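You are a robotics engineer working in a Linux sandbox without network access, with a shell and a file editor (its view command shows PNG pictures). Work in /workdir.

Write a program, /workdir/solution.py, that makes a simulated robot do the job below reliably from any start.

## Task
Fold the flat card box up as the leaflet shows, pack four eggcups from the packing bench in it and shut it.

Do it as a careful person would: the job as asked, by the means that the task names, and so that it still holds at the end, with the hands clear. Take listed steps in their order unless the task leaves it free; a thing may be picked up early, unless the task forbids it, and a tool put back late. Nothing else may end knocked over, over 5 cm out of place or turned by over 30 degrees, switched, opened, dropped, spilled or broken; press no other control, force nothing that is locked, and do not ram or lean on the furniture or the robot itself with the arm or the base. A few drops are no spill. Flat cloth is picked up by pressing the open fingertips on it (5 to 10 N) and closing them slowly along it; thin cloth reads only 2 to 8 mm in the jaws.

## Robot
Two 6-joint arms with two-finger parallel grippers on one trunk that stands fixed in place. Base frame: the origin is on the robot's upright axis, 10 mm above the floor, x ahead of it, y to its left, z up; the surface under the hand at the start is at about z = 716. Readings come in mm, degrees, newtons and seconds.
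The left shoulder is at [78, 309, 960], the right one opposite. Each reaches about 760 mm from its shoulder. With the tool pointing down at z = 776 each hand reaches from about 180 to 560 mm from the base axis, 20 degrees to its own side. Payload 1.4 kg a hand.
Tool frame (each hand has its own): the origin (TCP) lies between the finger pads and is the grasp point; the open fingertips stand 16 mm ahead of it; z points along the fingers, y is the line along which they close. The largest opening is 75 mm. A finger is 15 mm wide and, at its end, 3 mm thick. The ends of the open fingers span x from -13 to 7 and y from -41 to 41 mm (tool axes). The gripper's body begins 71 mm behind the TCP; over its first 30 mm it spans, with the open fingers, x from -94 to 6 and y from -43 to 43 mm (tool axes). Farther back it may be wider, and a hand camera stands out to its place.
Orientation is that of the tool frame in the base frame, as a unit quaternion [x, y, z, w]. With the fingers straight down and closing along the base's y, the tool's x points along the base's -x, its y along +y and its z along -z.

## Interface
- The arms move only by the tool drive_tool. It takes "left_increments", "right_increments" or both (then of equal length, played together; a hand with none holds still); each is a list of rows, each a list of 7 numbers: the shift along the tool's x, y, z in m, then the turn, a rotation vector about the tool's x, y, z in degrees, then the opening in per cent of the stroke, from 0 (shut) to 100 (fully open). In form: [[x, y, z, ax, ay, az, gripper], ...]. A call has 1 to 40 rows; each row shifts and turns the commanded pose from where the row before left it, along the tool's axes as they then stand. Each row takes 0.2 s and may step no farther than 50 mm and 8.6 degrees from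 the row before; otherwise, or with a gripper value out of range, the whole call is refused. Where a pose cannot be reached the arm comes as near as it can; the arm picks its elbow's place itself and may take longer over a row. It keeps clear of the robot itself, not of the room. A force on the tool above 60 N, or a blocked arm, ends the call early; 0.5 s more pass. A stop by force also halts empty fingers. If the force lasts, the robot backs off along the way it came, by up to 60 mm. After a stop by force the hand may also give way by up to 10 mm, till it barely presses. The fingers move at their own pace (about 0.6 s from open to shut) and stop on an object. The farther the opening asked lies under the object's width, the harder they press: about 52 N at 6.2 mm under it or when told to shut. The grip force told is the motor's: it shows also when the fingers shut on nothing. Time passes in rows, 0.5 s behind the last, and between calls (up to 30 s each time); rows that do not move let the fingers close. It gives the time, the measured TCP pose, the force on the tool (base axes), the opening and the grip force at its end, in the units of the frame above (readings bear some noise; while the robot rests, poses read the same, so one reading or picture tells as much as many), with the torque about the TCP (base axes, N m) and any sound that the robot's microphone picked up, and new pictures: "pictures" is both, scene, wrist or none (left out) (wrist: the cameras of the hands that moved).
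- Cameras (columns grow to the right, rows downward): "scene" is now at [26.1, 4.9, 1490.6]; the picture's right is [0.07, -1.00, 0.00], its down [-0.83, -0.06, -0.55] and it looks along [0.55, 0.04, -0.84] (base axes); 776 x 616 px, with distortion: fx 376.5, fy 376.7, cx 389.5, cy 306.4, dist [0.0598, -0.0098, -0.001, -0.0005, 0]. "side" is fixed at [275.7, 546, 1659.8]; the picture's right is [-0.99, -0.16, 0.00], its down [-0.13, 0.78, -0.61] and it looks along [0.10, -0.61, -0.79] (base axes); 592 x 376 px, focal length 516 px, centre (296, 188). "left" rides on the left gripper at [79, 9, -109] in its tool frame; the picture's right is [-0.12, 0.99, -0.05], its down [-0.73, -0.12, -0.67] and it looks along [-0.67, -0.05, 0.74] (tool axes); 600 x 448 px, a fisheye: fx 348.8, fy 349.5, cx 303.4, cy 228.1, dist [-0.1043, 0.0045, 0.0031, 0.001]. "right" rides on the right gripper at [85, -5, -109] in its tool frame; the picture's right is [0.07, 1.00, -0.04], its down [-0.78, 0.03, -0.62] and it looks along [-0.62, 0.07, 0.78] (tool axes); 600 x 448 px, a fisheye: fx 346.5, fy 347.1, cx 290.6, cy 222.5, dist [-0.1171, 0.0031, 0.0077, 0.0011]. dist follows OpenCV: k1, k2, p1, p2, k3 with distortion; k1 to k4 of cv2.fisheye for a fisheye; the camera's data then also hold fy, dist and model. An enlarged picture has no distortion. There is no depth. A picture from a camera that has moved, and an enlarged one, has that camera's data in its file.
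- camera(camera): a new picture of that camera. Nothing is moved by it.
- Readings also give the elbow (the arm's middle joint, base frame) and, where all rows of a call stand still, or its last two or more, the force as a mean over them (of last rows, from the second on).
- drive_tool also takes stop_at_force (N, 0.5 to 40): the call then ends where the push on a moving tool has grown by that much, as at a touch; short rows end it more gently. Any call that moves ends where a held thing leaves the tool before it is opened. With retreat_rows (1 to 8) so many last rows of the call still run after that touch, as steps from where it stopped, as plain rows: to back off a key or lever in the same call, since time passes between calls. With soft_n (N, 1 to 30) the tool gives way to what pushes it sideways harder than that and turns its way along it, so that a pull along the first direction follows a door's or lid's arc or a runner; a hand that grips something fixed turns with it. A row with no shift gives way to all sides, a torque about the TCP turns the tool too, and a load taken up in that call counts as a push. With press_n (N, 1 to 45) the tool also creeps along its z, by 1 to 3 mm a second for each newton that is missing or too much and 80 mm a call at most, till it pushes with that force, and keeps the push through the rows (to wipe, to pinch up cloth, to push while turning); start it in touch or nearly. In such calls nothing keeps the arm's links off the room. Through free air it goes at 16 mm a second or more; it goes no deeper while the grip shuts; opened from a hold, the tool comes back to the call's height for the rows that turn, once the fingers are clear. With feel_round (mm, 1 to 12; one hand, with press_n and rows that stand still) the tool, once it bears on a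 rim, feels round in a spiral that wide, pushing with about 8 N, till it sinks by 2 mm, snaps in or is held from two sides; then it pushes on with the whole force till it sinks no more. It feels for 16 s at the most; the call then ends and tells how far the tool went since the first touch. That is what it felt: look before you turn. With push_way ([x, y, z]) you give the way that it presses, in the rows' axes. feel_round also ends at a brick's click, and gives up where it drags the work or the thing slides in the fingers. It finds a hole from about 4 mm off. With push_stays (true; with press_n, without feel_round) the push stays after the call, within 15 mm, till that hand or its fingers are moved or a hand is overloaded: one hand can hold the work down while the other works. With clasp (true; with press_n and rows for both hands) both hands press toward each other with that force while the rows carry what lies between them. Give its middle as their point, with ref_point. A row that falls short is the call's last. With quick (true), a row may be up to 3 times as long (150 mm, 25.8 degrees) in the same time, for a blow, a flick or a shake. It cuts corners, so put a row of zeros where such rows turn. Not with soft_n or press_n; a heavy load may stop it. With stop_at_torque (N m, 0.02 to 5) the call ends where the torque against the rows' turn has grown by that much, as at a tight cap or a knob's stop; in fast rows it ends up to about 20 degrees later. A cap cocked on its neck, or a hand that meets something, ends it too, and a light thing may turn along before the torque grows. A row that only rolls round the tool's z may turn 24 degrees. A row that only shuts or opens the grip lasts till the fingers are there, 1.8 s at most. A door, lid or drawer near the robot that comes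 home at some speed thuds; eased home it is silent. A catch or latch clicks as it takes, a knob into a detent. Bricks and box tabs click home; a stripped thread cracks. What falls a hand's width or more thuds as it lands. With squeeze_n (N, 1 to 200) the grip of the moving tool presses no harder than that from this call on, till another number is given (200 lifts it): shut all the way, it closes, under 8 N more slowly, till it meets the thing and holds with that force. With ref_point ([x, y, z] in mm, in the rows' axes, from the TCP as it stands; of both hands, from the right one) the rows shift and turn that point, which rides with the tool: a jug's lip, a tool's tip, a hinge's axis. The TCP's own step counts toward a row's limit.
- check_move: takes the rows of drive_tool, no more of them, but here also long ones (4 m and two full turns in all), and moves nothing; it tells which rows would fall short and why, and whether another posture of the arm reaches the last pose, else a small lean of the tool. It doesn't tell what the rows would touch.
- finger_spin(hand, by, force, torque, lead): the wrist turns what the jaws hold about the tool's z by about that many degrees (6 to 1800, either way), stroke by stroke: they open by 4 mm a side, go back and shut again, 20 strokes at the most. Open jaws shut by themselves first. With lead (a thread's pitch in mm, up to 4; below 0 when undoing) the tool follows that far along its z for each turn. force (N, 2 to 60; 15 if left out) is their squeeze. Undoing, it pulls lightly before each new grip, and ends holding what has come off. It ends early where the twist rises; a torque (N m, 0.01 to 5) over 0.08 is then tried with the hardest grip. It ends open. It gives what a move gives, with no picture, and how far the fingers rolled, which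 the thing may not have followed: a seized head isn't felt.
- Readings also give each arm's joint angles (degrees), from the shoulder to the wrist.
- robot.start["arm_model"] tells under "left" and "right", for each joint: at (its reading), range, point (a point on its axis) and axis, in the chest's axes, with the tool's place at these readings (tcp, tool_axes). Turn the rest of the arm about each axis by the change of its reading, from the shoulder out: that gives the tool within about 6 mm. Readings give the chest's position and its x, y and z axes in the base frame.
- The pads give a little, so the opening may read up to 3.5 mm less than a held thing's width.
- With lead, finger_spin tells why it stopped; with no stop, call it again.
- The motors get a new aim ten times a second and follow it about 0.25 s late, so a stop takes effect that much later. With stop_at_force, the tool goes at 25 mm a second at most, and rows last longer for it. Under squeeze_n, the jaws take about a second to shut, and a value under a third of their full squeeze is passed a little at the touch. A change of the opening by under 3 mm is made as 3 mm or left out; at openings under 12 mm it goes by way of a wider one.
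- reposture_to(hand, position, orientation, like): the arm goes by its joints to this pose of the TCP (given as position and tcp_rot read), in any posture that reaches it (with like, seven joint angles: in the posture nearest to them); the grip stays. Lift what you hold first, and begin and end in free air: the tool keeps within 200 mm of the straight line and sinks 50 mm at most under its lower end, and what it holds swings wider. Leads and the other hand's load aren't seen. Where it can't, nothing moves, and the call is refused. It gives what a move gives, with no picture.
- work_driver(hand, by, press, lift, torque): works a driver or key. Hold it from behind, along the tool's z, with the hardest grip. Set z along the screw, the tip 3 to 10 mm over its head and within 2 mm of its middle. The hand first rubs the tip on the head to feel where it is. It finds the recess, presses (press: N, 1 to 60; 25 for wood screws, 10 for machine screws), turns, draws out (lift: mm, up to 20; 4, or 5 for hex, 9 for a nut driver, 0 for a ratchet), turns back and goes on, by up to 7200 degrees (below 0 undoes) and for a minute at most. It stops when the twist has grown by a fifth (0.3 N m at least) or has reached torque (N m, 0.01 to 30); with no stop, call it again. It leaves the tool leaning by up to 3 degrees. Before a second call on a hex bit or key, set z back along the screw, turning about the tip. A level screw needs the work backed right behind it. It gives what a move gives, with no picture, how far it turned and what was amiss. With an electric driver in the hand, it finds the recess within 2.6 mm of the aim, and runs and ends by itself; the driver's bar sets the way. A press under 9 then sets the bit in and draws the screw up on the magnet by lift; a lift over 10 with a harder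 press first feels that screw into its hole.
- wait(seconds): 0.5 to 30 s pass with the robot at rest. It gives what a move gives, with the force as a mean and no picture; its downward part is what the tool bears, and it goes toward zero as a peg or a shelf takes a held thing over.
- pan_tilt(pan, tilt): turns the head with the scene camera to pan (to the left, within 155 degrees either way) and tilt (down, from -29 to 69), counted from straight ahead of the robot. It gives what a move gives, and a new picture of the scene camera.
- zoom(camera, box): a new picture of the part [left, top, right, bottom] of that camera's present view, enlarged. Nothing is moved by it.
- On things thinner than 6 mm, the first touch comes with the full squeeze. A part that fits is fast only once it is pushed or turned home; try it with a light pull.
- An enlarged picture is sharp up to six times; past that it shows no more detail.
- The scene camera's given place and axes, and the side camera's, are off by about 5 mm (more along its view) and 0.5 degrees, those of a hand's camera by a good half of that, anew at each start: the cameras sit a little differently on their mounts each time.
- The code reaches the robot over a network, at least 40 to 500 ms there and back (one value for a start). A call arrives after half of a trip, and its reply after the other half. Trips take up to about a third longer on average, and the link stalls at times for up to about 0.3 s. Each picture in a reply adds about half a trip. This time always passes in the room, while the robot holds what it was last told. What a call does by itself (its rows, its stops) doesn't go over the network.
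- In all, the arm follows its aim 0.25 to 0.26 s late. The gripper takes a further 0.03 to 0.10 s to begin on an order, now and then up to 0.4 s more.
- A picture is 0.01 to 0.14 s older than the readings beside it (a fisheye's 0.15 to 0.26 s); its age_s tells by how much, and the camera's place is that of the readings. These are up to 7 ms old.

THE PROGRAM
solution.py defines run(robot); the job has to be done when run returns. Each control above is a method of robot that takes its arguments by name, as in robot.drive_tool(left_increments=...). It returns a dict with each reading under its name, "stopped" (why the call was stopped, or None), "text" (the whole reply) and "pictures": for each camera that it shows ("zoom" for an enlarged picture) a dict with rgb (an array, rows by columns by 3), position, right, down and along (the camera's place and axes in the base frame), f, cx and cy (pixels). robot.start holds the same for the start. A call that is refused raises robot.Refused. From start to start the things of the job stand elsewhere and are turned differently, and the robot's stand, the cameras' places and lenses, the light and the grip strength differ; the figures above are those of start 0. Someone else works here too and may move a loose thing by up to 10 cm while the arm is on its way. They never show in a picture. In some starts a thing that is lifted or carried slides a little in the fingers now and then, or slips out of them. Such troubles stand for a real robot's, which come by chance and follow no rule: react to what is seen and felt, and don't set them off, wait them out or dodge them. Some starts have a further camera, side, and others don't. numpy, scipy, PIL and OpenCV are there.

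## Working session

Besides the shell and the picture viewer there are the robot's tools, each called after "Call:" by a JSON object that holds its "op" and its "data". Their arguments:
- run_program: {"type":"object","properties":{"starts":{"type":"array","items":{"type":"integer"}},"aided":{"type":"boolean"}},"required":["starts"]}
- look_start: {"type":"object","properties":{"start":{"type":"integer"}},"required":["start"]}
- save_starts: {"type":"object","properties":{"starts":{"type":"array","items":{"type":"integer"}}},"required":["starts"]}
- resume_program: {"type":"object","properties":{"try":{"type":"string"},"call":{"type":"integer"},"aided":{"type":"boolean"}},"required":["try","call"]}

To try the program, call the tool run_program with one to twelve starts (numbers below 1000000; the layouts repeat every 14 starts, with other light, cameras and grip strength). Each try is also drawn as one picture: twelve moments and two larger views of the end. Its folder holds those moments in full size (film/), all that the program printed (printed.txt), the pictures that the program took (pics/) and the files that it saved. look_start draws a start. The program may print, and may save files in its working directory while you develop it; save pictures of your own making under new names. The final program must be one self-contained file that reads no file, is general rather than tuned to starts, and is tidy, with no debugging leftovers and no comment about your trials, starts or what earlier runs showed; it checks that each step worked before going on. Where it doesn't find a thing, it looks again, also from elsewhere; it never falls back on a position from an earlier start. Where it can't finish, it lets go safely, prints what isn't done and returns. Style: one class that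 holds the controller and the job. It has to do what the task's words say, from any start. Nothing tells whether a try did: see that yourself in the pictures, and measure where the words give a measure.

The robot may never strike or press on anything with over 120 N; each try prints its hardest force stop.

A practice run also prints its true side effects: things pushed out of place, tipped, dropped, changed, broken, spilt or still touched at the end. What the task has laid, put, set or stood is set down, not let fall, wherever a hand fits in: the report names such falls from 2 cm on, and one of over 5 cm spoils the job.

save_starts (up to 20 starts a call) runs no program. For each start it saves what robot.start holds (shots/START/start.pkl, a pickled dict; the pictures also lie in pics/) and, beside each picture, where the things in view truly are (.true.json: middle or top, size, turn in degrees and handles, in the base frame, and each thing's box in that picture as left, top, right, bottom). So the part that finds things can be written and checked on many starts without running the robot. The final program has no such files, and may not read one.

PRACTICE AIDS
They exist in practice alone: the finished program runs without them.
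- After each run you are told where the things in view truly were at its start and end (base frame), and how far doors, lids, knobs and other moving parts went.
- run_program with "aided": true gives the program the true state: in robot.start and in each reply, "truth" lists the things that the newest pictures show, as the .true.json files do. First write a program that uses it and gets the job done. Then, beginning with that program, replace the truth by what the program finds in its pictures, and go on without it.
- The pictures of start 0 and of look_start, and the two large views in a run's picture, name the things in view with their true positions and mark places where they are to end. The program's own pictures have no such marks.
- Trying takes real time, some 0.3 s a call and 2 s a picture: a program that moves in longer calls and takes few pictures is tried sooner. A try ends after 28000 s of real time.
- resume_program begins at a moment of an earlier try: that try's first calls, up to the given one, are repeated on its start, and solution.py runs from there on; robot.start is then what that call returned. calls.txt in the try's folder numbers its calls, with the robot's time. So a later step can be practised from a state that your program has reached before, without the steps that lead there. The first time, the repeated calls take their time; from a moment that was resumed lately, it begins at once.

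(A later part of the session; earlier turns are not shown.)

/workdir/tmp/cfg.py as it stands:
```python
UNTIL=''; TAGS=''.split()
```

```bash
cd /workdir && cat lg.sh && cat sum.sh && cat mk.sh && wc -l src/* && cat src/f_job.py
```

```text
#!/bin/bash
# lg.sh [run prefix] : compact log
cd /workdir; d=$(ls -d runs/${1}* | tail -1); cat $d/log.txt | tr -s ' ' | sed 's/\[ /[/g; s/ \]/]/g; /^ \. /s/ T\[.*//' | grep -vE '^ [~^]+$|^ real|stops so far'; date +%T
#!/bin/bash
# sum.sh NNN : checkpoints reached and troubles of each start of a run
cd /workdir; for d in runs/$1_*; do echo "## $d: $(grep -o 'checkpoint [a-z_]* call [0-9]*' $d/log.txt | awk '{printf "%s %s, ", substr($2,1,9), $4}')"; grep -E 'PRINT|GAVE|Error|heard' $d/log.txt | sed 's/; the commanded pose is now the measured one//; s/a move was cut short: //; s/PRINT While//' | cut -c1-170 | uniq -c | tr -s ' ' | head -${2:-4}; done
#!/bin/bash
# mk.sh [until] [tags at which pad() takes a hand picture]; resumed runs pick their checkpoint by themselves
cd /workdir; echo "UNTIL='$1'; TAGS='$2'.split()" > tmp/cfg.py; ./build.sh "e4.py tmp/cfg.py e5.py"
  208 src/a_base.py
  141 src/b_kin.py
  101 src/c_move.py
  286 src/d_see.py
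  483 src/e_act.py
  327 src/f_job.py
 1546 total
    # ------------------------------------------------------------------ the job

    def calibrate(self, hand, spots):
        """Learns an arm's errors from pictures of the flat blank, taken over these spots in various postures."""
        side, obstacles, chance = -1 if hand == "left" else 1, self.obstacles(), np.random.default_rng(0)
        self.retire(OTHER[hand])
        for x, y in spots:
            for _ in range(60):
                toward = side * chance.uniform(0, 130)
                axes = down(toward + chance.uniform(-80, 80), chance.uniform(10, 45), toward)
                way = self.way((x, y, SAFE), axes, STROKE)
                if self.margin(hand, [way], obstacles) > 10:
                    self.swing(hand, way)
                    self.fit(self.shoot(hand))
                    break

    def glances(self):
        """Pictures from the head, turned one way after another, with both hands out of view."""
        self.let_go()
        for head in ((0, 62), (15, 55), (-20, 55)):
            self.scene = self.shoot("scene", head=head)
            yield self.scene

    def seek_box(self):
        for picture in self.glances():
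            self.find_box(picture)
            self.find_box(picture)
            if self.fit(picture)[0] and self.fit(self.overview())[0]:
                return
        raise RuntimeError("the box is not to be seen")

    def seek_cups(self):
        for picture in self.glances():
            self.cups = self.find_cups(picture)[:4]
            if len(self.cups) == 4:
                return
        raise RuntimeError("four upright eggcups are not to be seen")

    def look(self, folds={}, *pictures):
        """Measures the box; if it is not where it was, looks again with the hands away, and then everywhere."""
        if not self.measure([self.overview(), *pictures], folds):
            self.let_go()
            if not self.measure([self.overview(), *pictures], folds):
                self.seek_box()
                self.measure([self.overview(), *pictures], folds)

    def get_ready(self):
        """find the things and stand the eggcups aside"""
        self.seek_box()
        self.seek_cups()
        self.gauge_mount("right")
        self.calibrate("right", [(0, -60), (60, 0), (-80, 20), (-80, -80), (0, -160), (60, -80)])
        self.calibrate("left", [(0, 180), (60, 180), (-60, 180), (-40, 100)])
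        self.seek_cups()
        self.look()
        self.edges = [self.find_edge(self.scene, 0, np.array([300, 80, 0]), 0.25),
                      self.find_edge(self.scene, -90, np.array([520, 300, 0]), 0.6)]
        self.paper = self.find_paper(self.scene)
        self.home = np.array([np.clip(self.paper[np.abs(self.paper[:, 1] + 75) < 285, 0].min() - 175, 370, 398), -5, 0])
        self.clear_cups()

    def fetch_blank(self):
        """slide the blank between the hands"""
        name = "far side" if self.spot(81, -50)[0] < 505 else "near side"
        for least in (RAISED, 46):
            self.break_crease(name, least)
        self.shift(self.home)

    def gauge_arms(self):
        """gauge the arms over the blank"""
        for hand, spots in (("right", [(0, -300), (-60, -220), (80, -220), (90, -60), (90, 60), (0, 60), (-90, 60),
                                       (-90, -60), (0, -140), (0, -300)]),
                            ("left", [(0, 160), (-90, 100), (-90, -20), (0, -160), (90, -60), (90, 60), (90, 120),
                                      (0, 60), (0, -80), (0, 160)])):
            self.retire(OTHER[hand])
            self.gauge_mount(hand)
            self.calibrate(hand, spots)
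        self.forget(np.r_[np.arange(BOX[0]), BOX[2]], 0)

    def unfitness(self, places):
        """How bad places are for eggcups: in the way of box or hands, near the leaflet or an edge, or far off."""
        x, y = (places - self.home[:2]).T
        depths = [0 * x, np.minimum(np.interp(y, (40, 90), (225, 200)) - x, 365 - y)]
        for *middle, angle in np.linspace(self.state[BOX[[0, 1, 3]]], self.home, 6)[1:]:
            x, y = ((places - middle) @ turn(angle * EZ)[:2, :2]).T
            depths.append(np.minimum(175 - np.abs(x), 240 - y))
        reach = np.linalg.norm(places - self.model["left"]["point"][0, :2], axis=1)
        return (np.max(depths, 0) + np.maximum(70 - cdist(places, self.paper).min(1), 0)
                + 5 * sum(np.maximum(offset + 50 - places @ normal[:2], 0) for normal, offset in self.edges)
                + np.maximum(reach - 625, 0) + np.abs(reach - 350) / 100)

    def clear_cups(self):
        """Stands the eggcups on a free part of the bench, as far as they are not there."""
        places = np.mgrid[280:720:6, -60:560:6].reshape(2, -1).T
        for _ in range(12):
            feet, unfitness = np.array(self.cups)[:, :2], self.unfitness(places)
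            for i in np.argsort(-feet[:, 0]):
                costs = unfitness + 2 * np.maximum(78 - cdist(places, np.delete(feet, i, 0)).min(1), 0)
                if self.unfitness(feet)[i] > costs.min() + 15:
                    break
            else:
                return
            place = np.r_[places[costs.argmin()], self.state[BOX[2]]]
            if self.carry(self.cups.pop(i), place):
                self.cups.append(place)
            else:
                self.seek_cups()
        raise RuntimeError("no room could be cleared on the bench")

    def shift(self, place, slack=1.0):
        """Slides the box to a place (x, y, turn), unless it is there."""
        for again in range(5):
            if (np.abs(self.state[BOX[[0, 1, 3]]] - place) < (slack + again / 4) * np.array([8, 12, 3])).all():
                return
            self.let_go()
            self.drag(place)
            self.retire("right")
            self.look({name: self.state[FOLD[name]] for name in ("near side", "far side") if 40 < self.state[FOLD[name]] < 75})
        raise RuntimeError("the box does not slide to its place")

    def let_go(self):
        """Sets down what is held and takes the hands away, the one that presses harder last."""
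        for hand in sorted(HANDS, key=lambda hand: -self.force[hand][2]):
            way, opening = self.here(hand), self.reply[hand + "_opening"]
            if self.laden and hand == "left":
                self.move({hand: [way._replace(point=np.r_[way.point[:2], self.state[BOX[2]] + 18])]}, 6)
                self.laden = False
            if opening > way.grip + 1:
                self.move({hand: [self.here(hand)._replace(force=share * way.force) for share in (0.7, 0.4, 0)]})
                self.move({hand: [self.here(hand)._replace(grip=min(STROKE, opening + 15))] * 3}, squeeze_n=200)
            self.retire(hand)

    def fold(self, hand, name, least, folds, act, pin=None):
        """Repeats an act, with the other hand holding at pin, until the pictures show a crease's least angle."""
        for again in range(5):
            if self.state[FOLD[name]] >= least * (1 - 0.025 * max(0, again - 1)):
                return
            if again == 4:
                raise RuntimeError(f"the {name} does not stay folded")
            try:
                if pin:
                    self.pin(OTHER[hand], *pin)
                act(again)
            except RuntimeError as trouble:
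                print(f"While folding the {name}: {trouble}")
                self.let_go()
            self.look(folds, *[self.view(hand, name, folds)] if name != "back" else [])

    def view(self, hand, name, folds):
        """A hand's picture of a panel from above and, if it can be had, from outside; the hand then goes away."""
        def sight(option):
            return down(*option) @ (-0.33, 0, 0.94)

        def hover(option):
            return [self.way(target - 250 * sight(option) + down(*option) @ (-82, 0, 125), down(*option), STROKE)]

        out = heading(FLAPS[name][0]) if name in FLAPS else np.zeros(3)
        target = self.card(name, (*np.mean(PANELS[name][3], 0), 0), **folds)[0] * (1, 1, 0) - 15 * out + 15 * EZ
        ahead = bearing(self.spot(*target) - self.model[hand]["point"][0]) - self.state[BOX[3]]
        options = product(ahead + np.arange(-100, 101, 25), (0, 12, 24, 36), (ahead - 60, ahead, ahead + 60))
        options = sorted(options, key=lambda option: np.linalg.norm(sight(option) + EZ + 0.4 * out))
        self.rise(hand, 90)
        self.swing(hand, *hover(self.choose(hand, options, hover, 6)))
        picture = self.shoot(hand)
        self.retire(hand)
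        return picture

    def survey(self):
        """Takes the hands away, looks where the box is and makes sure that no eggcup is in the way."""
        self.let_go()
        self.seek_cups()
        self.look()
        self.clear_cups()
        self.retire("left")

    def pin(self, hand, x, y):
        """Has one hand hold the box down, unless it does so."""
        if self.force[hand][2] > -20 or np.linalg.norm(self.here(hand).point - self.spot(x, y)) > 20:
            self.survey()
            self.hold(hand, x, y)

    def inset(self, x, y):
        """How far a point of the box frame lies within the bench's near edge."""
        normal, offset = self.edges[0]
        return self.spot(x, y) @ normal - offset

    def break_crease(self, name, least=RAISED):
        """Raises a flat panel's edge so far that a finger can get behind it."""
        def act(again):
            if self.inset(*crease) > 17:
                self.let_go()
                self.prise(hand, name, crease, again)
            elif self.state[FOLD[name]] < RAISED:
                self.lift(hand, name)
            else:
                self.bend(hand, name, 108)

        x, y = PANELS[name][1]
        y = {"inner": 138, "far side": -70, "near side": -40, "far wing": -230, "near wing": -230}.get(name, y)
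        hand, crease = "left" if y > 0 else "right", (x or np.clip(55 - self.inset(0, y), 0, 40), y)
        self.fold(hand, name, least, {name: least + 13}, act)

    def break_creases(self):
        """lift the blank's edges off the bench"""
        for name in ("inner", "far side", "far wing", "flap", "near side", "near wing"):
            self.shift(self.home, 1.8)
            self.break_crease(name)

    def raise_sides(self):
        """raise the sides"""
        for side in ("far", "near"):
            name = side + " side"
            self.shift(self.home, 1.5)
            self.break_crease(name)
            self.fold("right", name, 84, {name: 90, side + " front ear": -20, side + " back ear": -20},
                      lambda again: self.bend("right", name, 150 + 3 * again, 11 + 2 * again, 10))

    def tuck_ears(self):
        """tuck the ears in"""
        for hand, end, along, pin in (("right", "back", -1, (10, 30)), ("left", "front", 1, (-8, -18))):
            self.shift(self.home, 1.8)
            for side, across in (("far", 1), ("near", -1)):
                name = f"{side} {end} ear"
                self.fold(hand, name, 72, {side + " side": 87, name: 85},
                          lambda again: self.tuck(hand, across, along), pin)

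    def fold_front(self):
        """raise the front wall and roll the inner wall into its slots"""
        def act(again):
            if self.state[FOLD["rim"]] + self.state[FOLD["inner"]] < 43:
                self.raise_front("left")
            else:
                self.crease_hem("left")

        pin, hem = (-8, -18), [FOLD[name] for name in ("front", "rim", "inner")]
        self.fold("left", "front", 35, {"front": 47, "inner": self.state[FOLD["inner"]]}, act, pin)
        self.fold("left", "inner", 38, {"front": 47, "inner": 48}, lambda again: self.crease_hem("left"), pin)
        self.pin("right", *pin)
        self.clicks = 0
        self.forget(hem, 6, (52, 30, 70))                                # how it stands if it springs open again
        self.roll_hem("left")
        self.latch_hem()
        if not self.clicks:
            raise RuntimeError("the tabs have not clicked into their slots")
        self.forget(hem + [FOLD[side + part] for side in ("far", "near") for part in (" side", " front ear")], 1, 90)

    def lift_lid(self):
        """raise the back wall"""
        self.fold("right", "back", 20, {"back": 33}, lambda again: self.raise_back(), (0, 5))

    def fold_back(self):
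        """fold the back wall"""
        if self.inset(0, 0) < 80:
            self.home[:2] = min(435, self.edges[0][1] + 100), -15
            self.shift(self.home)
        self.lift_lid()
        self.pin("left", 0, 5)
        self.lay_lid()
        self.look({"back": 5}, self.view("right", "lid", {"back": 5}))
        if self.state[FOLD["back"]] > 19:
            raise RuntimeError("the lid does not lie down")
        self.state[FOLD["back"]] = 0

    def fold_lid(self):
        """fold the lid's wings and flap"""
        pin = (0, -175)
        for name in ("far wing", "near wing", "flap"):
            self.break_crease(name)
        for name in ("far wing", "near wing"):
            self.fold("right", name, 91, {name: 95},
                      lambda again: self.bend("right", name, 165, 6, 0.5 + again), pin)
        self.fold("right", "flap", 45, {"flap": 58},
                  lambda again: self.bend("right", "flap", 105), pin)

    def pack(self):
        """set the four eggcups in the box"""
        for _ in range(4):
            self.seek_cups()
            if all(map(self.packed, self.cups)):
                return
            while not all(map(self.packed, self.cups)):
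                self.cups.sort(key=lambda cup: (self.packed(cup), cup[0]))
                cup = self.cups.pop(0)
                place = max((self.spot(x, y, THICK) for x in (36, -36) for y in (-37, 31)),
                            key=lambda spot: min(60, *(np.linalg.norm(spot - other) for other in self.cups)))
                if not self.carry(cup, place):
                    break
                self.cups.append(place)
        raise RuntimeError("not all eggcups stand in the box")

    def is_shut(self):
        """Finds how far the lid has come over or sprung back; tells whether it is shut."""
        self.let_go()
        for _ in range(2):
            picture, state, doubt, fits = self.overview(), self.state, self.doubt, []
            in_sight = any(map(self.packed, self.find_cups(picture, self.spot(0, 0), 110)))
            for folds in [(33, 4, 60), (45, 22, 60), (50, 45, 60)] if in_sight else [(88, 80, 80), (88, 94, 85)]:
                self.state, self.doubt = state.copy(), doubt.copy()
                self.forget([FOLD["back"], FOLD["lid"], FOLD["flap"]], 5, folds)
                self.forget(BOX[[0, 1, 3]], (8, 8, 3))
                found, sought = self.fit(picture)
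                fits.append((found / max(sought, 1), self.state, self.doubt))
                log("   lid", folds, found, sought, self.state[[FOLD["back"], FOLD["lid"], FOLD["flap"]]])  # DEV
            share, self.state, self.doubt = max(fits, key=lambda fit: fit[0])
            if share:
                return self.state[FOLD["back"]] + self.state[FOLD["lid"]] > 173
            self.seek_box()
        raise RuntimeError("the lid is not to be seen")

    def shut(self):
        """shut the lid"""
        if not self.is_shut():
            self.shut_lid()
            if not self.is_shut():
                raise RuntimeError("the lid does not stay shut")

    def attempt(self, step):
        """Does a step of the job, starting it afresh after a trouble; tells whether it is done."""
        for _ in range(3):
            try:
                step()
                return True
            except (RuntimeError, self.robot.Refused) as trouble:
                print(f"While trying to {step.__doc__}: {trouble}")
                with suppress(RuntimeError, self.robot.Refused):
                    self.let_go()
        return False
```

```bash
cd /workdir && cat src/e_act.py
```

```text
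    # ------------------------------------------------------------------ ways of the hands

    def way(self, point, axes, grip=None, force=(0, 0, 0), at=(0, 0, 0)):
        """A way that is given in the box frame; the force acts at an offset from the fingertips' middle."""
        box = turn(self.state[BOX[3]] * EZ)
        return Way(self.spot(*point), box @ axes, grip, np.r_[box @ force, box @ np.cross(at, force)])

    def local(self, point):
        return turn(-self.state[BOX[3]] * EZ) @ (point - self.state[BOX[:3]])

    def obstacles(self):
        """Small balls that cover the rims of the eggcups and the edges of the box."""
        balls = [(*cup + 18 * heading(angle) + 27 * EZ, 8) for cup in self.cups for angle in range(0, 360, 45)]
        for corners in self.corners():
            for a, b in zip(corners, np.roll(corners, 1, 0)):
                balls += [(*p, THICK / 2) for p in np.linspace(a, b, 2 + int(np.linalg.norm(b - a) / 12))]
        return np.array(balls)

    def margin(self, hand, ways, obstacles, other=None, least=-np.inf):
        """The least room that an arm has at these ways, in its joints and from all that is about it."""
        if other is None:
            other = self.balls(OTHER[hand], self.goal[OTHER[hand]], self.grip[OTHER[hand]])
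        q, room = None, np.inf
        for way in ways:
            q, miss = self.solve(hand, way.point, way.axes, q, self.chain)
            if miss > 0.2:
                return -10 - 15 * miss
            balls = self.balls(hand, q, self.grip[hand] if way.grip is None else way.grip)
            aimed = self.trunk_gap(self.balls(hand, q + self.give(hand, q, way.force), 50)) if way.force[2] < -20 else 99
            body = np.delete(balls, [0, 1, 2, 9, 10, 11], 0)
            rooms = np.array([1.2 * np.abs(self.model[hand]["range"] - q[:, None]).min() - 6, 0.6 * (q[2] - 24),
                              (body[:, 2] - body[:, 3]).min() - self.state[BOX[2]] + 4, self.gap(body, obstacles) + 6,
                              min(self.trunk_gap(balls), aimed - 20) / 2 - 3, self.gap(balls, other) / 2 - 3])
            self.rooms = np.minimum(rooms, self.rooms if room < np.inf else rooms)  # DEV
            room = min(room, -4 * np.log(np.exp(-rooms / 4).sum()))
            if room <= least:
                break
        return room

    def choose(self, hand, options, ways, ample=15, other=None):
        """The first option whose ways leave the arm ample room, or else the one that leaves it the most."""
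        obstacles, best, most = self.obstacles(), None, -np.inf
        for option in options:
            room = self.margin(hand, ways(option), obstacles, other, most)
            if room > most:
                best, most = option, room
            if room > ample:
                break
        return best

    def here(self, hand):
        return Way(*self.tip(hand, self.goal[hand]), self.grip[hand], self.force[hand])

    def above(self, way, height=SAFE):
        level = max(way.point[2], self.state[BOX[2]] + height + self.hang(way.axes))
        return way._replace(point=np.r_[way.point[:2], level], force=FREE)

    def rise(self, hand, height=SAFE):
        way = self.here(hand)
        if way.force.any() or way.point[2] < self.above(way, height).point[2] - 3:
            self.move({hand: [way._replace(force=way.force / 2), way._replace(force=FREE), self.above(way, height)]})

    def visit(self, hand, way, height=SAFE):
        """Takes a hand up, over and down to a way."""
        self.rise(hand, height)
        self.swing(hand, self.above(way, height))
        self.move({hand: [way]})

    def retire(self, hand):
        """Takes a hand out of the other's way and out of the head's view."""
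        side = 1 if hand == "left" else -1
        way = Way(np.array([200, side * 560, self.state[BOX[2]] + 230]), down(side * 60))
        if np.linalg.norm(self.here(hand).point - way.point) > 50:
            self.rise(hand)
            self.swing(hand, way)

    def hold(self, hand, x, y, ways=()):
        """Pins the card to the bench with shut fingers, at or ahead of a spot, clear of the other hand's ways."""
        def fingers(option, z=THICK + 3, press=0.0):
            shift, lean, toward = option
            return self.way((x, y + shift, z), down(toward - 75 * side, lean, toward), 0, (0, 0, -press))

        side, x = -1 if hand == "left" else 1, max(x, 25 - self.inset(0, y))
        ahead = bearing(self.spot(x, y) - self.model[hand]["point"][0]) - self.state[BOX[3]]
        other = [self.balls(OTHER[hand], self.solve(OTHER[hand], *way[:2])[0], way.grip) for way in ways]
        options = product((0, 25, 50, 75, 110) if ways else (0,), (35, 43, 50, 56), (70 * side, 90 * side, ahead))
        option = self.choose(hand, sorted(options, key=lambda o: o[0] + (o[1] - 35) ** 2 / 6), lambda o: [fingers(o)], 2,
                             np.vstack(other) if ways else None)
        for again in range(2):
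            self.visit(hand, fingers(option, 15))
            self.move({hand: [fingers(option, press=press) for press in (0, 5, 14, 28)]}, 6)
            if y < -100:
                self.forget([FOLD["back"], FOLD["lid"]], 2, 0)
            if self.measure([self.overview()], {}) or again:
                return
            self.survey()

    # ------------------------------------------------------------------ creases

    def finger(self, point, axes, grip, side, force=(0, 0, 0)):
        """The way that puts the lowest corner of the pad on a side at a point of the box frame."""
        at = axes[:, 1] * np.sign(axes[:, 1] @ side) * grip / 2 - axes[:, 0] * np.clip(60 * axes[2, 0], -7, 6)
        return self.way(point - at, axes, grip, force, at)

    def stance(self, name, roll):
        """Tool axes with the right hand's pads along a crease, and the place on it to work at; the left hand holds."""
        def placed(option):
            flip, tilt, along = option
            axes = turn(roll * heading(out + 90)) @ down(ahead - flip, tilt, ahead)
            return axes, np.r_[crease, 0] + along * heading(ahead)

        def ways(option):
            axes, foot = placed(option)
            return [self.finger(foot + u * heading(out) + z * EZ, axes, 60, heading(out))
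                    for u, z in ((width + 8, 0), (width + 8, SAFE), (20, SAFE), (20, 20), (-15, 38), (-0.7 * width, 15))]

        self.survey()
        crease, (out, width) = PANELS[name][1], FLAPS[name]
        ahead = (out + 90) % 180
        option = self.choose("right", [(flip, tilt, along) for tilt in (30, 20, 40, 10) for flip in (0, 180)
                                       for along in (-15, -35, 10)], ways, 8)
        self.hold("left", -25 * heading(out)[0], 5 if "side" in name else -185, ways(option))
        return placed(option)

    def prise(self, hand, name, crease, again):
        """Pinches a flat panel's edge against a finger that stands behind its crease, and rolls it up."""
        def jaws(option, angle, spare=None, press=0.0, share=0.8, lift=0.0):
            flip, tilt, along = option
            span = (14 + width * heading(angle)[0]) * heading(out) + (width * heading(angle)[1] - THICK) * EZ
            grip = min(STROKE, np.linalg.norm(span) + (spare or 0))
            axes = turn(np.degrees(np.arcsin(unit(span)[2])) * heading(out - 90)) @ down(out + 90 * flip, tilt, out + 90 * flip)
            foot = np.r_[crease, THICK + lift + 7 * np.sin(np.radians(tilt))] + along * heading(out + 90) - 14 * heading(out)
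            return self.way(foot + grip / 2 * unit(span), axes, 0 if spare is None else grip,
                            -press * (EZ + 0.12 * (spare is None) * heading(out)), -share * span / 2)

        out, width = FLAPS[name]
        option = self.choose(hand, [(f, t, a) for t in (0, 5, 10) for f in (1, -1) for a in np.roll((0, -25, 25), again)],
                             lambda o: [jaws(o, 0, 8, PRESS, 0.5, 15), jaws(o, 42, 8)], -1)
        self.visit(hand, jaws(option, 20, 8, lift=40))
        self.move({hand: [jaws(option, 0, 10, lift=22)]})
        if not self.measure([self.shoot(hand)], {}):
            raise RuntimeError("the box is not where it was")
        most = next((a for a in range(50, 30, -4) if self.solve(hand, *jaws(option, a)[:2], self.goal[hand])[1] < 0.5), 30)
        for top, force in ((28, 21 + 3 * again), (most, 16)):
            self.move({hand: [jaws(option, -1, 8, press, 0) for press in (0, 3, 5)]
                       + [jaws(option, -1, 7, k * PRESS, 0.5 * k) for k in (0.4, 0.7, 1)]}, 5)
            self.move({hand: [jaws(option, -1, None, PRESS, 0.5)] * 4}, 5, squeeze_n=force)
            self.pad("pinched", hand, crease, out)
            self.move({hand: [jaws(option, angle, None, np.clip(51 - 0.6 * angle, 24, PRESS))
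                              for angle in (*np.linspace(0, top, 20), *[top] * 8)]})
            self.pad("a %d" % top, hand, crease, out)
            self.move({hand: [jaws(option, k * top, 2, 24) for k in (0.95, 0.85, 0.7, 0.55)]
                       + [jaws(option, top / 3, 8, press) for press in (24, 12, 0, 0)]
                       + [jaws(option, top / 3, 8, lift=4)]}, squeeze_n=200)

    def lift(self, hand, name):
        """Lifts a flat panel that stands out over the bench's edge from below."""
        def pad(angle, share=0.0, push=0.0, off=0.0):
            c, s = heading(angle)[:2]
            along, across = c * heading(out) + s * EZ, c * EZ - s * heading(out)
            return self.finger(foot + width * along + off * heading(out) + 15 * axes[:, 2], axes, STROKE,
                               heading(out), share * MOMENT / width * across - push * along)

        crease, (out, width) = PANELS[name][1], FLAPS[name]
        axes, foot = self.stance(name, 22)
        self.visit(hand, pad(0, off=15))
        self.move({hand: [pad(0, 0, push) for push in (0, 3)]
                   + [pad(angle, min(1, angle / 15), np.interp(angle, (20, 50), (6.5, 0))) for angle in range(0, 56, 5)]}, 8)
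        self.pad("lifted", hand, crease, out)
        self.move({hand: [pad(angle, angle / 25 - 1) for angle in range(50, 24, -5)] + [pad(25, off=20)]}, 8)

    def bend(self, hand, name, top, press=0.0, dwell=0):
        """Pushes a raised panel over to the angle top and lets it come back slowly."""
        crease, (out, width), start = PANELS[name][1], FLAPS[name], self.state[FOLD[name]]
        axes, foot = self.stance(name, 0)
        reach = width - 12

        def pad(angle, torque=0.0, off=0.0, press=0.0):
            c, s = heading(angle)[:2]
            if angle <= 90:
                u, z = width * c + THICK / 2, max(4, width * s - 12 - 5 * c)
                force = np.array([-1 - 0.2 * c, 0]) / (width * max(s, 0.55))
            else:
                u, z, force = reach * c + THICK / 2 * s, reach * s + THICK / 2 * (1 - c), np.array([-s, c]) / reach
            return self.finger(foot + (u + off) * heading(out) + z * EZ, axes, 50, heading(out),
                               (torque * force[0] - 0.6 * s * press) * heading(out) + (torque * force[1] - press) * EZ)

        self.visit(hand, pad(start, off=9))
        torque = MOMENT
        self.move({hand: [pad(start, k * torque) for k in (0, 0.3, 0.6, 0.8)]
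                   + [pad(a, torque) for a in np.linspace(start, 105, 20)]}, 8)
        for _ in range(3):
            self.pad("torque %.0f" % torque, hand, crease, out)
            behind = (self.local(self.tip(hand)[0]) - self.local(pad(105).point)) @ heading(out)
            if behind < 4:
                break
            torque += 0.12 * min(behind, 10) * reach
            self.move({hand: [pad(105, torque)] * 2})
        self.move({hand: [pad(a, torque) for a in np.arange(110, top, 6)]
                   + [pad(top, torque, press=k * press) for k in (0, 0.5, 1)]}, 8)
        if dwell:
            self.call("wait", seconds=dwell)
        self.pad("bent", hand, crease, out)
        self.move({hand: [pad(top * (KEEP + k * (1 - KEEP)), torque * max(k, 0)) for k in np.arange(1, -0.25, -0.1)]}, 8)
        self.pad("off", hand, crease, out)
        self.rise(hand)

    def tuck(self, hand, across, along, top=157):
        """One finger takes an ear round its crease, low down at first; then the other backs the side from outside."""
        start = self.state[FOLD[("far" if across > 0 else "near") + (" front ear" if along > 0 else " back ear")]]
        out, ahead = across * EX, along * EY
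        crease = 80 * out + 83 * ahead

        def jaws(tilt, angle, push=0.0, off=0.0):
            c, s = heading(angle)[:2]
            low = np.interp(angle, (-30, 5, 40, 70), (0, 1, 1, 0))
            inner = 4 - 40 * s + 5 * c + off
            grip = max(0, np.interp(angle, (110, top), (22, 1)) - inner) * np.interp(angle, (45, 70), (0, 1))
            axes = down((28 * low * across - 90) * along, tilt, -90 * along)
            point = crease + inner * out + (40 * c + 5 * s + 15 - 7 * low) * ahead + (20 - 11 * low) * EZ
            return self.finger(point, axes, grip, -out, -push * (c * out + s * ahead) * np.interp(angle, (130, top), (1, 0)))

        tilt = self.choose(hand, (40, 33, 47),
                           lambda t: [self.above(jaws(t, start, off=20)), jaws(t, 5), jaws(t, 40), jaws(t, top)], 6)
        self.visit(hand, jaws(tilt, start, off=20))
        self.move({hand: [jaws(tilt, a, 0.7) for a in np.linspace(start, 30, 8)]}, 10)
        self.pad('30', hand, crease[:2], 90 - 90 * across, -1)
        self.move({hand: [jaws(tilt, a, 1) for a in np.linspace(38, top, 16)]}, 10)
        self.call("wait", seconds=4)
        self.pad("top", hand, crease[:2], 90 - 90 * across, -1)
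        self.move({hand: [jaws(tilt, a, (a - 80) / (top - 80)) for a in np.linspace(top, 75, 9)]}, 10)
        self.pad("off", hand, crease[:2], 90 - 90 * across, -1)
        self.rise(hand)

    def card(self, name, point, **folds):
        """Where a point of the flat blank would be in the box frame with these folds, and its panel's axes."""
        state = self.state.copy()
        state[BOX], state[[FOLD[crease] for crease in folds]] = 0, list(folds.values())
        axes, shift = self.frames(state)[name]
        return axes @ point + shift, axes

    def hem(self, front, roll):
        """The outside of the front wall and the inner wall: the ridge between them, and the axes of each."""
        rim = np.interp(roll, (20, 50, 140, 180), (2, 12, 18, 85))
        ridge, inner = self.card("inner", (0, 144.5, 0), front=front, rim=rim, inner=roll - rim)
        return ridge, turn(front * EX), inner

    def raise_front(self, hand):
        """Shut fingers wedge under the inner wall's edge and push the front wall upright."""
        def wedge(tilt, front, share=1.0, off=0.0):
            ridge, _, inner = self.hem(front, 8 + 32 * share)
            return self.finger(ridge + 34 * inner[:, 1] + off * EY, turn(-35 * EX) @ down(0, tilt, 0), 0, -EY,
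                               share * MOMENT / 90 * unit([0, -1, 0.9 - front / 70]))

        tilt = self.choose(hand, (10, 20, 30), lambda t: [wedge(t, 0), wedge(t, 85)], 6)
        self.visit(hand, wedge(tilt, 0, 0, 25))
        self.move({hand: [wedge(tilt, front, min(1, front / 10)) for front in range(0, 86, 5)]}, 8)
        self.call("wait", seconds=6)
        self.pad("up", hand, (0, 86.5), 90, -1)
        self.move({hand: [wedge(tilt, 35 + 50 * k, k) for k in np.linspace(1, 0, 8)]}, 10)
        self.pad("off", hand, (0, 86.5), 90, -1)

    def crease_hem(self, hand):
        """The jaws take the inner wall by its faces, raise the front wall by it if need be, and break its crease."""
        def jaws(tilt, front, roll, grip, torques=(0, 0), depth=22):
            ridge, _, inner = self.hem(front, roll)
            force = np.cross(EX, ridge - 86.5 * EY) * MOMENT * (torques[0] - torques[1]) / 58 ** 2
            way = self.way(ridge + inner @ [0, depth, THICK / 2], turn((front + roll - 90) * EX) @ down(0, tilt, 0),
                           grip, force, -depth * inner[:, 1])
            return way._replace(force=way.force + np.r_[0, 0, 0, MOMENT * torques[1] * heading(self.state[BOX[3]])])

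        front, roll = self.state[FOLD["front"]], self.state[FOLD["rim"]] + self.state[FOLD["inner"]]
        grip = 70 if front > 20 else 40
        tilt = self.choose(hand, (10, 20, 30), lambda t: [jaws(t, front, roll, grip), jaws(t, 26, 96, 0)], 6)
        self.visit(hand, jaws(tilt, front, roll, grip, depth=65), 130)
        self.move({hand: [jaws(tilt, front, roll, grip)] + [jaws(tilt, front, roll, 0)] * 4}, 10)
        self.pad("pinch", hand, (0, 86.5), 90, -1)
        if front < 35:
            self.move({hand: [jaws(tilt, front + 10, roll, 0, (0.8, 0)), jaws(tilt, 84, 26, 0, (0.8, -0.6))]}, 6)
            self.call("wait", seconds=6)
            self.pad("up", hand, (0, 86.5), 90, -1)
            self.move({hand: [jaws(tilt, 50, 50, 0)]}, 6)
        self.move({hand: [jaws(tilt, 38, 55, 0, (0, 0.7)), jaws(tilt, 26, 96, 0, (-0.2, 0.6))]}, 6)
        self.call("wait", seconds=5)
        self.pad("broken", hand, (0, 86.5), 90, -1)
        self.move({hand: [jaws(tilt, 45, 55, 0), jaws(tilt, 64, 44, 0, (0.3, -0.1))]}, 6)
        self.pad("up", hand, (0, 86.5), 90, -1)
        self.move({hand: [jaws(tilt, 45, 55, 0)] + [jaws(tilt, 45, 55, 60)] * 3 + [jaws(tilt, 45, 55, 60, depth=70)]}, 8)
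        self.pad("off", hand, (0, 86.5), 90, -1)

    def roll_hem(self, hand):
        """One finger backs the front wall, the other rolls the inner wall over the ears; then the jaws pinch both."""
        stages = np.array([(44, 74, 60, 12), (62, 85, 54, 0), (72, 95, 38, 0), (72, 112, 24, 0), (76, 140, 8, 0),
                           (88, 162, 0, 0)])  # the front wall's angle, the roll, the hand's lean, the outer finger's gap

        def jaws(tilt, stage, off=0.0):
            front, roll, lean, gap = (np.interp(stage, range(len(stages)), v) for v in stages.T)
            ridge, wall, inner = self.hem(front, roll)
            point, across = ridge + 33 * inner[:, 1], turn(-lean * EX) @ EY
            force = np.interp(roll, (60, 115), (0, 0.7)) * MOMENT / 33 * inner[:, 2]
            force += max(0, MOMENT * (front - 45) / 43 - np.cross(point - 86.5 * EY, force)[0]) / 46 * wall[:, 2]
            grip = ((wall @ [0, 53, -THICK / 2] + (0, 86.5, THICK / 2) - point)
                    @ (across if front + lean < 90 else wall[:, 2] / (wall[:, 2] @ across)))
            return self.finger(point + (13, off, 0), turn(-lean * EX) @ down(0, tilt, 0), grip + gap, -EY, force * (off == 0))

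        def pinch(z, grip, press):
            return self.way((20, min(83.5, 91 - grip / 2), z), down(0, tilt, 0), grip, (0, 0, -press))

        tilt = self.choose(hand, (10, 20, 30), lambda t: [jaws(t, 0, 45), jaws(t, 2), jaws(t, 5)], 6)
        self.visit(hand, jaws(tilt, 0, 45), 130)
        self.move({hand: [jaws(tilt, 0, 1)]}, 8)
        self.pad("s 0", hand, (0, 86.5), 90, -1)
        self.move({hand: [jaws(tilt, k) for k in np.arange(1, 25) / 6]}, 8)
        self.pad("s 4", hand, (0, 86.5), 90, -1)
        self.move({hand: [pinch(*step) for step in ((38, 30, 5), (32, 30, 7), (28, 27, 9), (27, 23, 8), (27, 19, 6))]}, 4)
        for press in (11, 15, 20, 25):
            self.move({hand: [pinch(min(27, self.local(self.tip(hand)[0])[2]), 0, 5)] * 9}, squeeze_n=35)
            self.pad("shut", hand, (0, 86.5), 90, -1)
            if self.reply[hand + "_opening"] < 11.5:
                return
            self.move({hand: [pinch(27, self.reply[hand + "_opening"] + 10, k * press) for k in (0.5, 0.7, 0.9, 1, 1)]}, 4)
        raise RuntimeError("the inner wall does not go down")

    def latch_hem(self):
        """The right hand stops the inner wall's foot and pushes it; the left one presses it down by its rim."""
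        def stop(y, z, push=0.0, press=0.0):
            return self.way((-35, wall + y, z), down(-15, 55, 75), 0, (0, push, -press))

        def rim(z, grip=0.0, push=0.0, press=0.0):
            return self.way((x, wall - 1.5, z), axes, grip, (0, -0.6 * push, -press))

        self.rise("right", 15)
        wall = self.local(self.tip("left")[0])[1]
        self.move({"right": [stop(-30, 15), stop(-8, 10), stop(-7, 9, 2)]}, 12)
        self.move({"right": [stop(-7, 6, 4, press) for press in (2, 5, 9.5, 9.5)]}, 6)
        self.pad("stop", "right", (0, 86.5), 90, 1)
        self.pad("left", "left", (0, 86.5), 90, -1)
        x, wall, low = self.local(self.tip("left")[0])
        axes = turn(-self.state[BOX[3]] * EZ) @ self.here("left").axes
        self.move({"left": [rim(low, 26)] * 4 + [rim(70, 26)]}, squeeze_n=200)
        self.move({"left": [rim(70), rim(66), rim(58), rim(57, press=10), rim(55, press=16)]}, 4)
        self.pad("10", "left", (0, 86.5), 90, -1)
        for push in (5, 8, 11, 14):
            steps = [(push * k, press) for k, press in ((0.7, 16), (1, 16), (1, 16), (1, 22), (1, 28), (1, 34), (0.6, 36))]
            self.move({"left": [rim(55, 0, *step) for step in steps], "right": [stop(-7, 9, push) for push, _ in steps]})
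            self.pad("push %d" % push, "right", (0, 86.5), 90, 1)
            self.pad("40", "left", (0, 86.5), 90, -1)
            if self.clicks:
                break
        self.move({"left": [rim(55, press=25)], "right": [stop(-8, 9), stop(-25, 15)]})
        self.rise("left")
        self.pad("off", "left", (0, 86.5), 90, -1)

    def raise_back(self):
        """One finger gets under the end of the lid and lifts it until the back wall is upright."""
        flap = self.state[FOLD["flap"]]

        def under(tilt, back, push=0.0, off=0.0):
            name, y = ("flap", -324) if flap < 35 else ("lid", -287)
            point, _ = self.card(name, (0, y, -3), back=back, lid=back / 6)
            return self.finger(np.array([0, point[1] - off, max(point[2] - 3, 3)]), turn(50 * EX) @ down(0, tilt, 0),
                               70, -EY, push * turn(-back * EX) @ (0, 0.5, 1))

        tilt = self.choose("right", (10, 20, 30), lambda t: [under(t, 0, off=45), under(t, 35, off=80), under(t, 90)], 3)
        self.visit("right", under(tilt, 0, off=45))
        self.move({"right": [under(tilt, 0)]}, 8)
        self.move({"right": [under(tilt, back, 0.7) for back in range(0, 91, 5)]}, 12)
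        self.pad("up", "right", (0, -86.5), -90, 1)
        self.move({"right": [under(tilt, back) for back in (75, 60, 45, 35)]}, 15)
        self.pad("rest", "right", (0, -86.5), -90, 1)
        self.move({"right": [under(tilt, 35, off=80)]})

    def lay_lid(self):
        """The other finger takes the lid back down to the bench."""
        def over(back, push=0.0, off=0.0):
            point, axes = self.card("lid", (0, -287, THICK + off), back=back, lid=back / 10)
            return self.finger(point, down(0, 10, 0), STROKE, EY, -push * axes[:, 2])

        self.move({"right": [over(55, off=10)] + [over(back, 0.5) for back in range(50, -1, -10)] + [over(0, 3)]}, 15)
        self.move({"right": [over(15, off=5)]})
        self.pad("flat", "right", (0, -86.5), -90, -1)

    def shut_lid(self):
        """The right hand brings the lid over; the left one backs the box, guides the flap in and presses it home."""
        def behind(angle, push=0.0, press=0.0):
            back = min(90, angle / 1.15)
            point, _ = self.card("lid", (0, -197, 0), back=back, lid=angle - back)
            lean = np.interp(angle, (70, 110, 126, 145, 163), (55, 64, 63, 49, 37))  # the lower finger backs the wall
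            return self.finger(point, turn(lean * EX) @ down(0, 5, 0), np.clip(1.2 * (point[2] - 12), 0, STROKE), EY,
                               (0, push, -press))

        def ahead(y, z, lean, push=0.0, press=0.0):
            return self.way((0, y, z), turn(-lean * EX) @ down(0, 5, 0), 0, (0, -push, -press))

        def both(left, right, pace):
            self.move({"left": left, "right": right}, pace)
            self.pad("R", "right", (0, -86.5), -90, 1)
            self.pad("L", "left", (0, 86.5), 90, 1)

        angles = np.linspace(min(self.state[FOLD["back"]] + self.state[FOLD["lid"]], 80) - 12, 149, 25)
        pushes = np.interp(angles, (angles[2], 100, 120, 140, 149), (0, 1.3, 3.2, 3, 1))
        self.visit("left", ahead(105, 42, 50))
        self.visit("right", behind(angles[0])._replace(point=self.spot(0, -340, 60)))
        self.move({"right": [behind(23)._replace(point=self.spot(0, -330, 30))]})
        both([ahead(91, 42, 50)], [behind(angles[0])], 15)
        both([ahead(91, 42, 50, push) for push in pushes],
             [behind(angle, push, max(0, angle - 90) / 40) for angle, push in zip(angles, pushes)], 6)
        self.move({"left": [ahead(130, 50, 50), ahead(130, 68, 20), ahead(105, 68, 20)]}, 12)
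        both([ahead(90, 68, 20, 2), ahead(70, 68, 20, 3.5)], [behind(149, 3, 2), behind(149, 4, 3)], 4)
        both([ahead(70, 67, 20, 3.5), ahead(70, 65, 20, 3.5, -1)], [behind(156, 4, 7), behind(163, 4, 10)], 2)
        both([ahead(72, 63, 20, 3, -2), ahead(74, 62, 20, 2, -2)], [behind(170, 3, 12), behind(175, 1, 13)], 2)
        both([ahead(76, 68, 20, 1, -1), ahead(88, 78, 25)], [behind(176, 0, 13), behind(176, 0, 6)], 3)
        both([ahead(90, 95, 40), ahead(55, 90, 40), ahead(55, 75, 40), ahead(55, 55, 40, 0, 8), ahead(55, 53, 40, 0, 12)],
             [behind(176, 0, 4)], 6)

    # ------------------------------------------------------------------ carrying

    def drag(self, place):
        """Takes a raised side by its faces and slides the box to a place (x, y, turn)."""
        def jaws(option, share, grip, z=22.0, off=0.0):
            across, flip, tilt = option
            self.state[BOX] = start + share * (end - start)
            off += 0.4 * share * (93 - sides[across])                    # a side that leans springs the box back
            way = self.way((across * (81 + off), -25, z), down(90 * flip, tilt, 90 * flip), grip)
            self.state[BOX] = start
            return way

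        start, end = self.state[BOX], np.insert(np.array(place, float), 2, self.state[BOX[2]])
        sides = {-1: self.state[FOLD["near side"]], 1: self.state[FOLD["far side"]]}
        option = self.choose("right", [(a, f, t) for t in (10, 20, 30, 0, 40) for f in (1, -1) for a in sides
                                       if sides[a] >= min(40, max(sides.values()))],
                             lambda o: [jaws(o, share, STROKE, z) for share in (0, 1) for z in (22, SAFE)], 5)
        self.visit("right", jaws(option, 0, STROKE, off=8))
        self.move({"right": [jaws(option, 0, grip, off=grip / 8) for grip in (60, 45, 30, 15, 0, 0, 0, 0)]}, squeeze_n=35)
        self.move({"right": [jaws(option, share, 0, 30) for share in np.linspace(0, 1, 8)]}, 12)
        last, pull = jaws(option, 1, 0, 30), np.zeros(6)
        for _ in range(2):
            point, axes = self.tip("right")
            pull += np.r_[0.1 * np.clip(last.point - point, -15, 15)[:2], 0, 0, 0, 120 * turn_vector(last.axes @ axes.T)[2]]
            self.move({"right": [last._replace(force=pull.copy())]})
        self.move({"right": [jaws(option, 1, grip, 26, grip / 8) for grip in (0, 0, 15, 35, 55, STROKE)]}, squeeze_n=200)
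        self.state[BOX] = end
        self.rise("right")

    def cup_way(self, foot, yaw, lean, grip):
        """The jaws about an eggcup that stands at foot."""
        yaw += self.state[BOX[3]]
        return Way(foot + 15 * EZ + (0.5 + 12 * np.tan(np.radians(lean))) * heading(yaw), down(yaw, lean, yaw), grip)

    def cup_grips(self, cup, place):
        """The yaw and lean with which the left hand takes an eggcup, and those with which it sets it down."""
        def ways(foot, option, grip):
            return [self.cup_way(foot, *option, grip), self.above(self.cup_way(foot, *option, grip))]

        def best(foot, lean, grip):
            ahead = bearing(foot - self.model["left"]["point"][0]) * (not self.packed(foot))
            return self.choose("left", [(yaw, lean) for yaw in sorted(range(-120, 61, 15), key=lambda y: abs(y - ahead))],
                               lambda option: ways(foot, option, grip), 6)

        return self.choose("left", ((best(cup, lean, STROKE), best(place, lean, 60)) for lean in (10, 20, 30, 0, 38, 46, 55)),
                           lambda pair: ways(cup, pair[0], STROKE) + ways(place, pair[1], 60), 4)

    def carry(self, cup, place):
        """Takes the eggcup that stands at cup and sets it down at place; tells whether it got there."""
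        pick, put = self.cup_grips(cup, place)
        self.visit("left", self.above(self.cup_way(cup, *pick, STROKE)))
        seen = [foot for foot in self.find_cups(self.shoot("left"), cup, 70) if np.linalg.norm(foot - cup) < 25]
        if not seen:
            return False
        self.move({"left": [self.cup_way(seen[0] + lift * EZ, *pick, STROKE) for lift in (35, 0)]}, 10)
        self.move({"left": [self.cup_way(seen[0], *pick, 0)] * 5}, squeeze_n=20)
        self.laden = True
        for way in (self.above(self.cup_way(seen[0], *pick, 0)), self.above(self.cup_way(place, *put, 0)),
                    self.cup_way(place + 10 * EZ, *put, 0), self.cup_way(place - 2 * EZ, *put, 0)):
            if self.reply["left_opening"] > 30:
                self.move({"left": [way]}, 15 if way.point[2] > place[2] + 20 else 4)
        width, self.laden = self.reply["left_opening"], False
        self.move({"left": [self.here("left")._replace(grip=min(STROKE, width + 10))] * 2}, squeeze_n=200)
        self.rise("left")
        return width > 30

    def packed(self, cup):
        return np.abs(self.local(cup)[:2]).max() < 75
```

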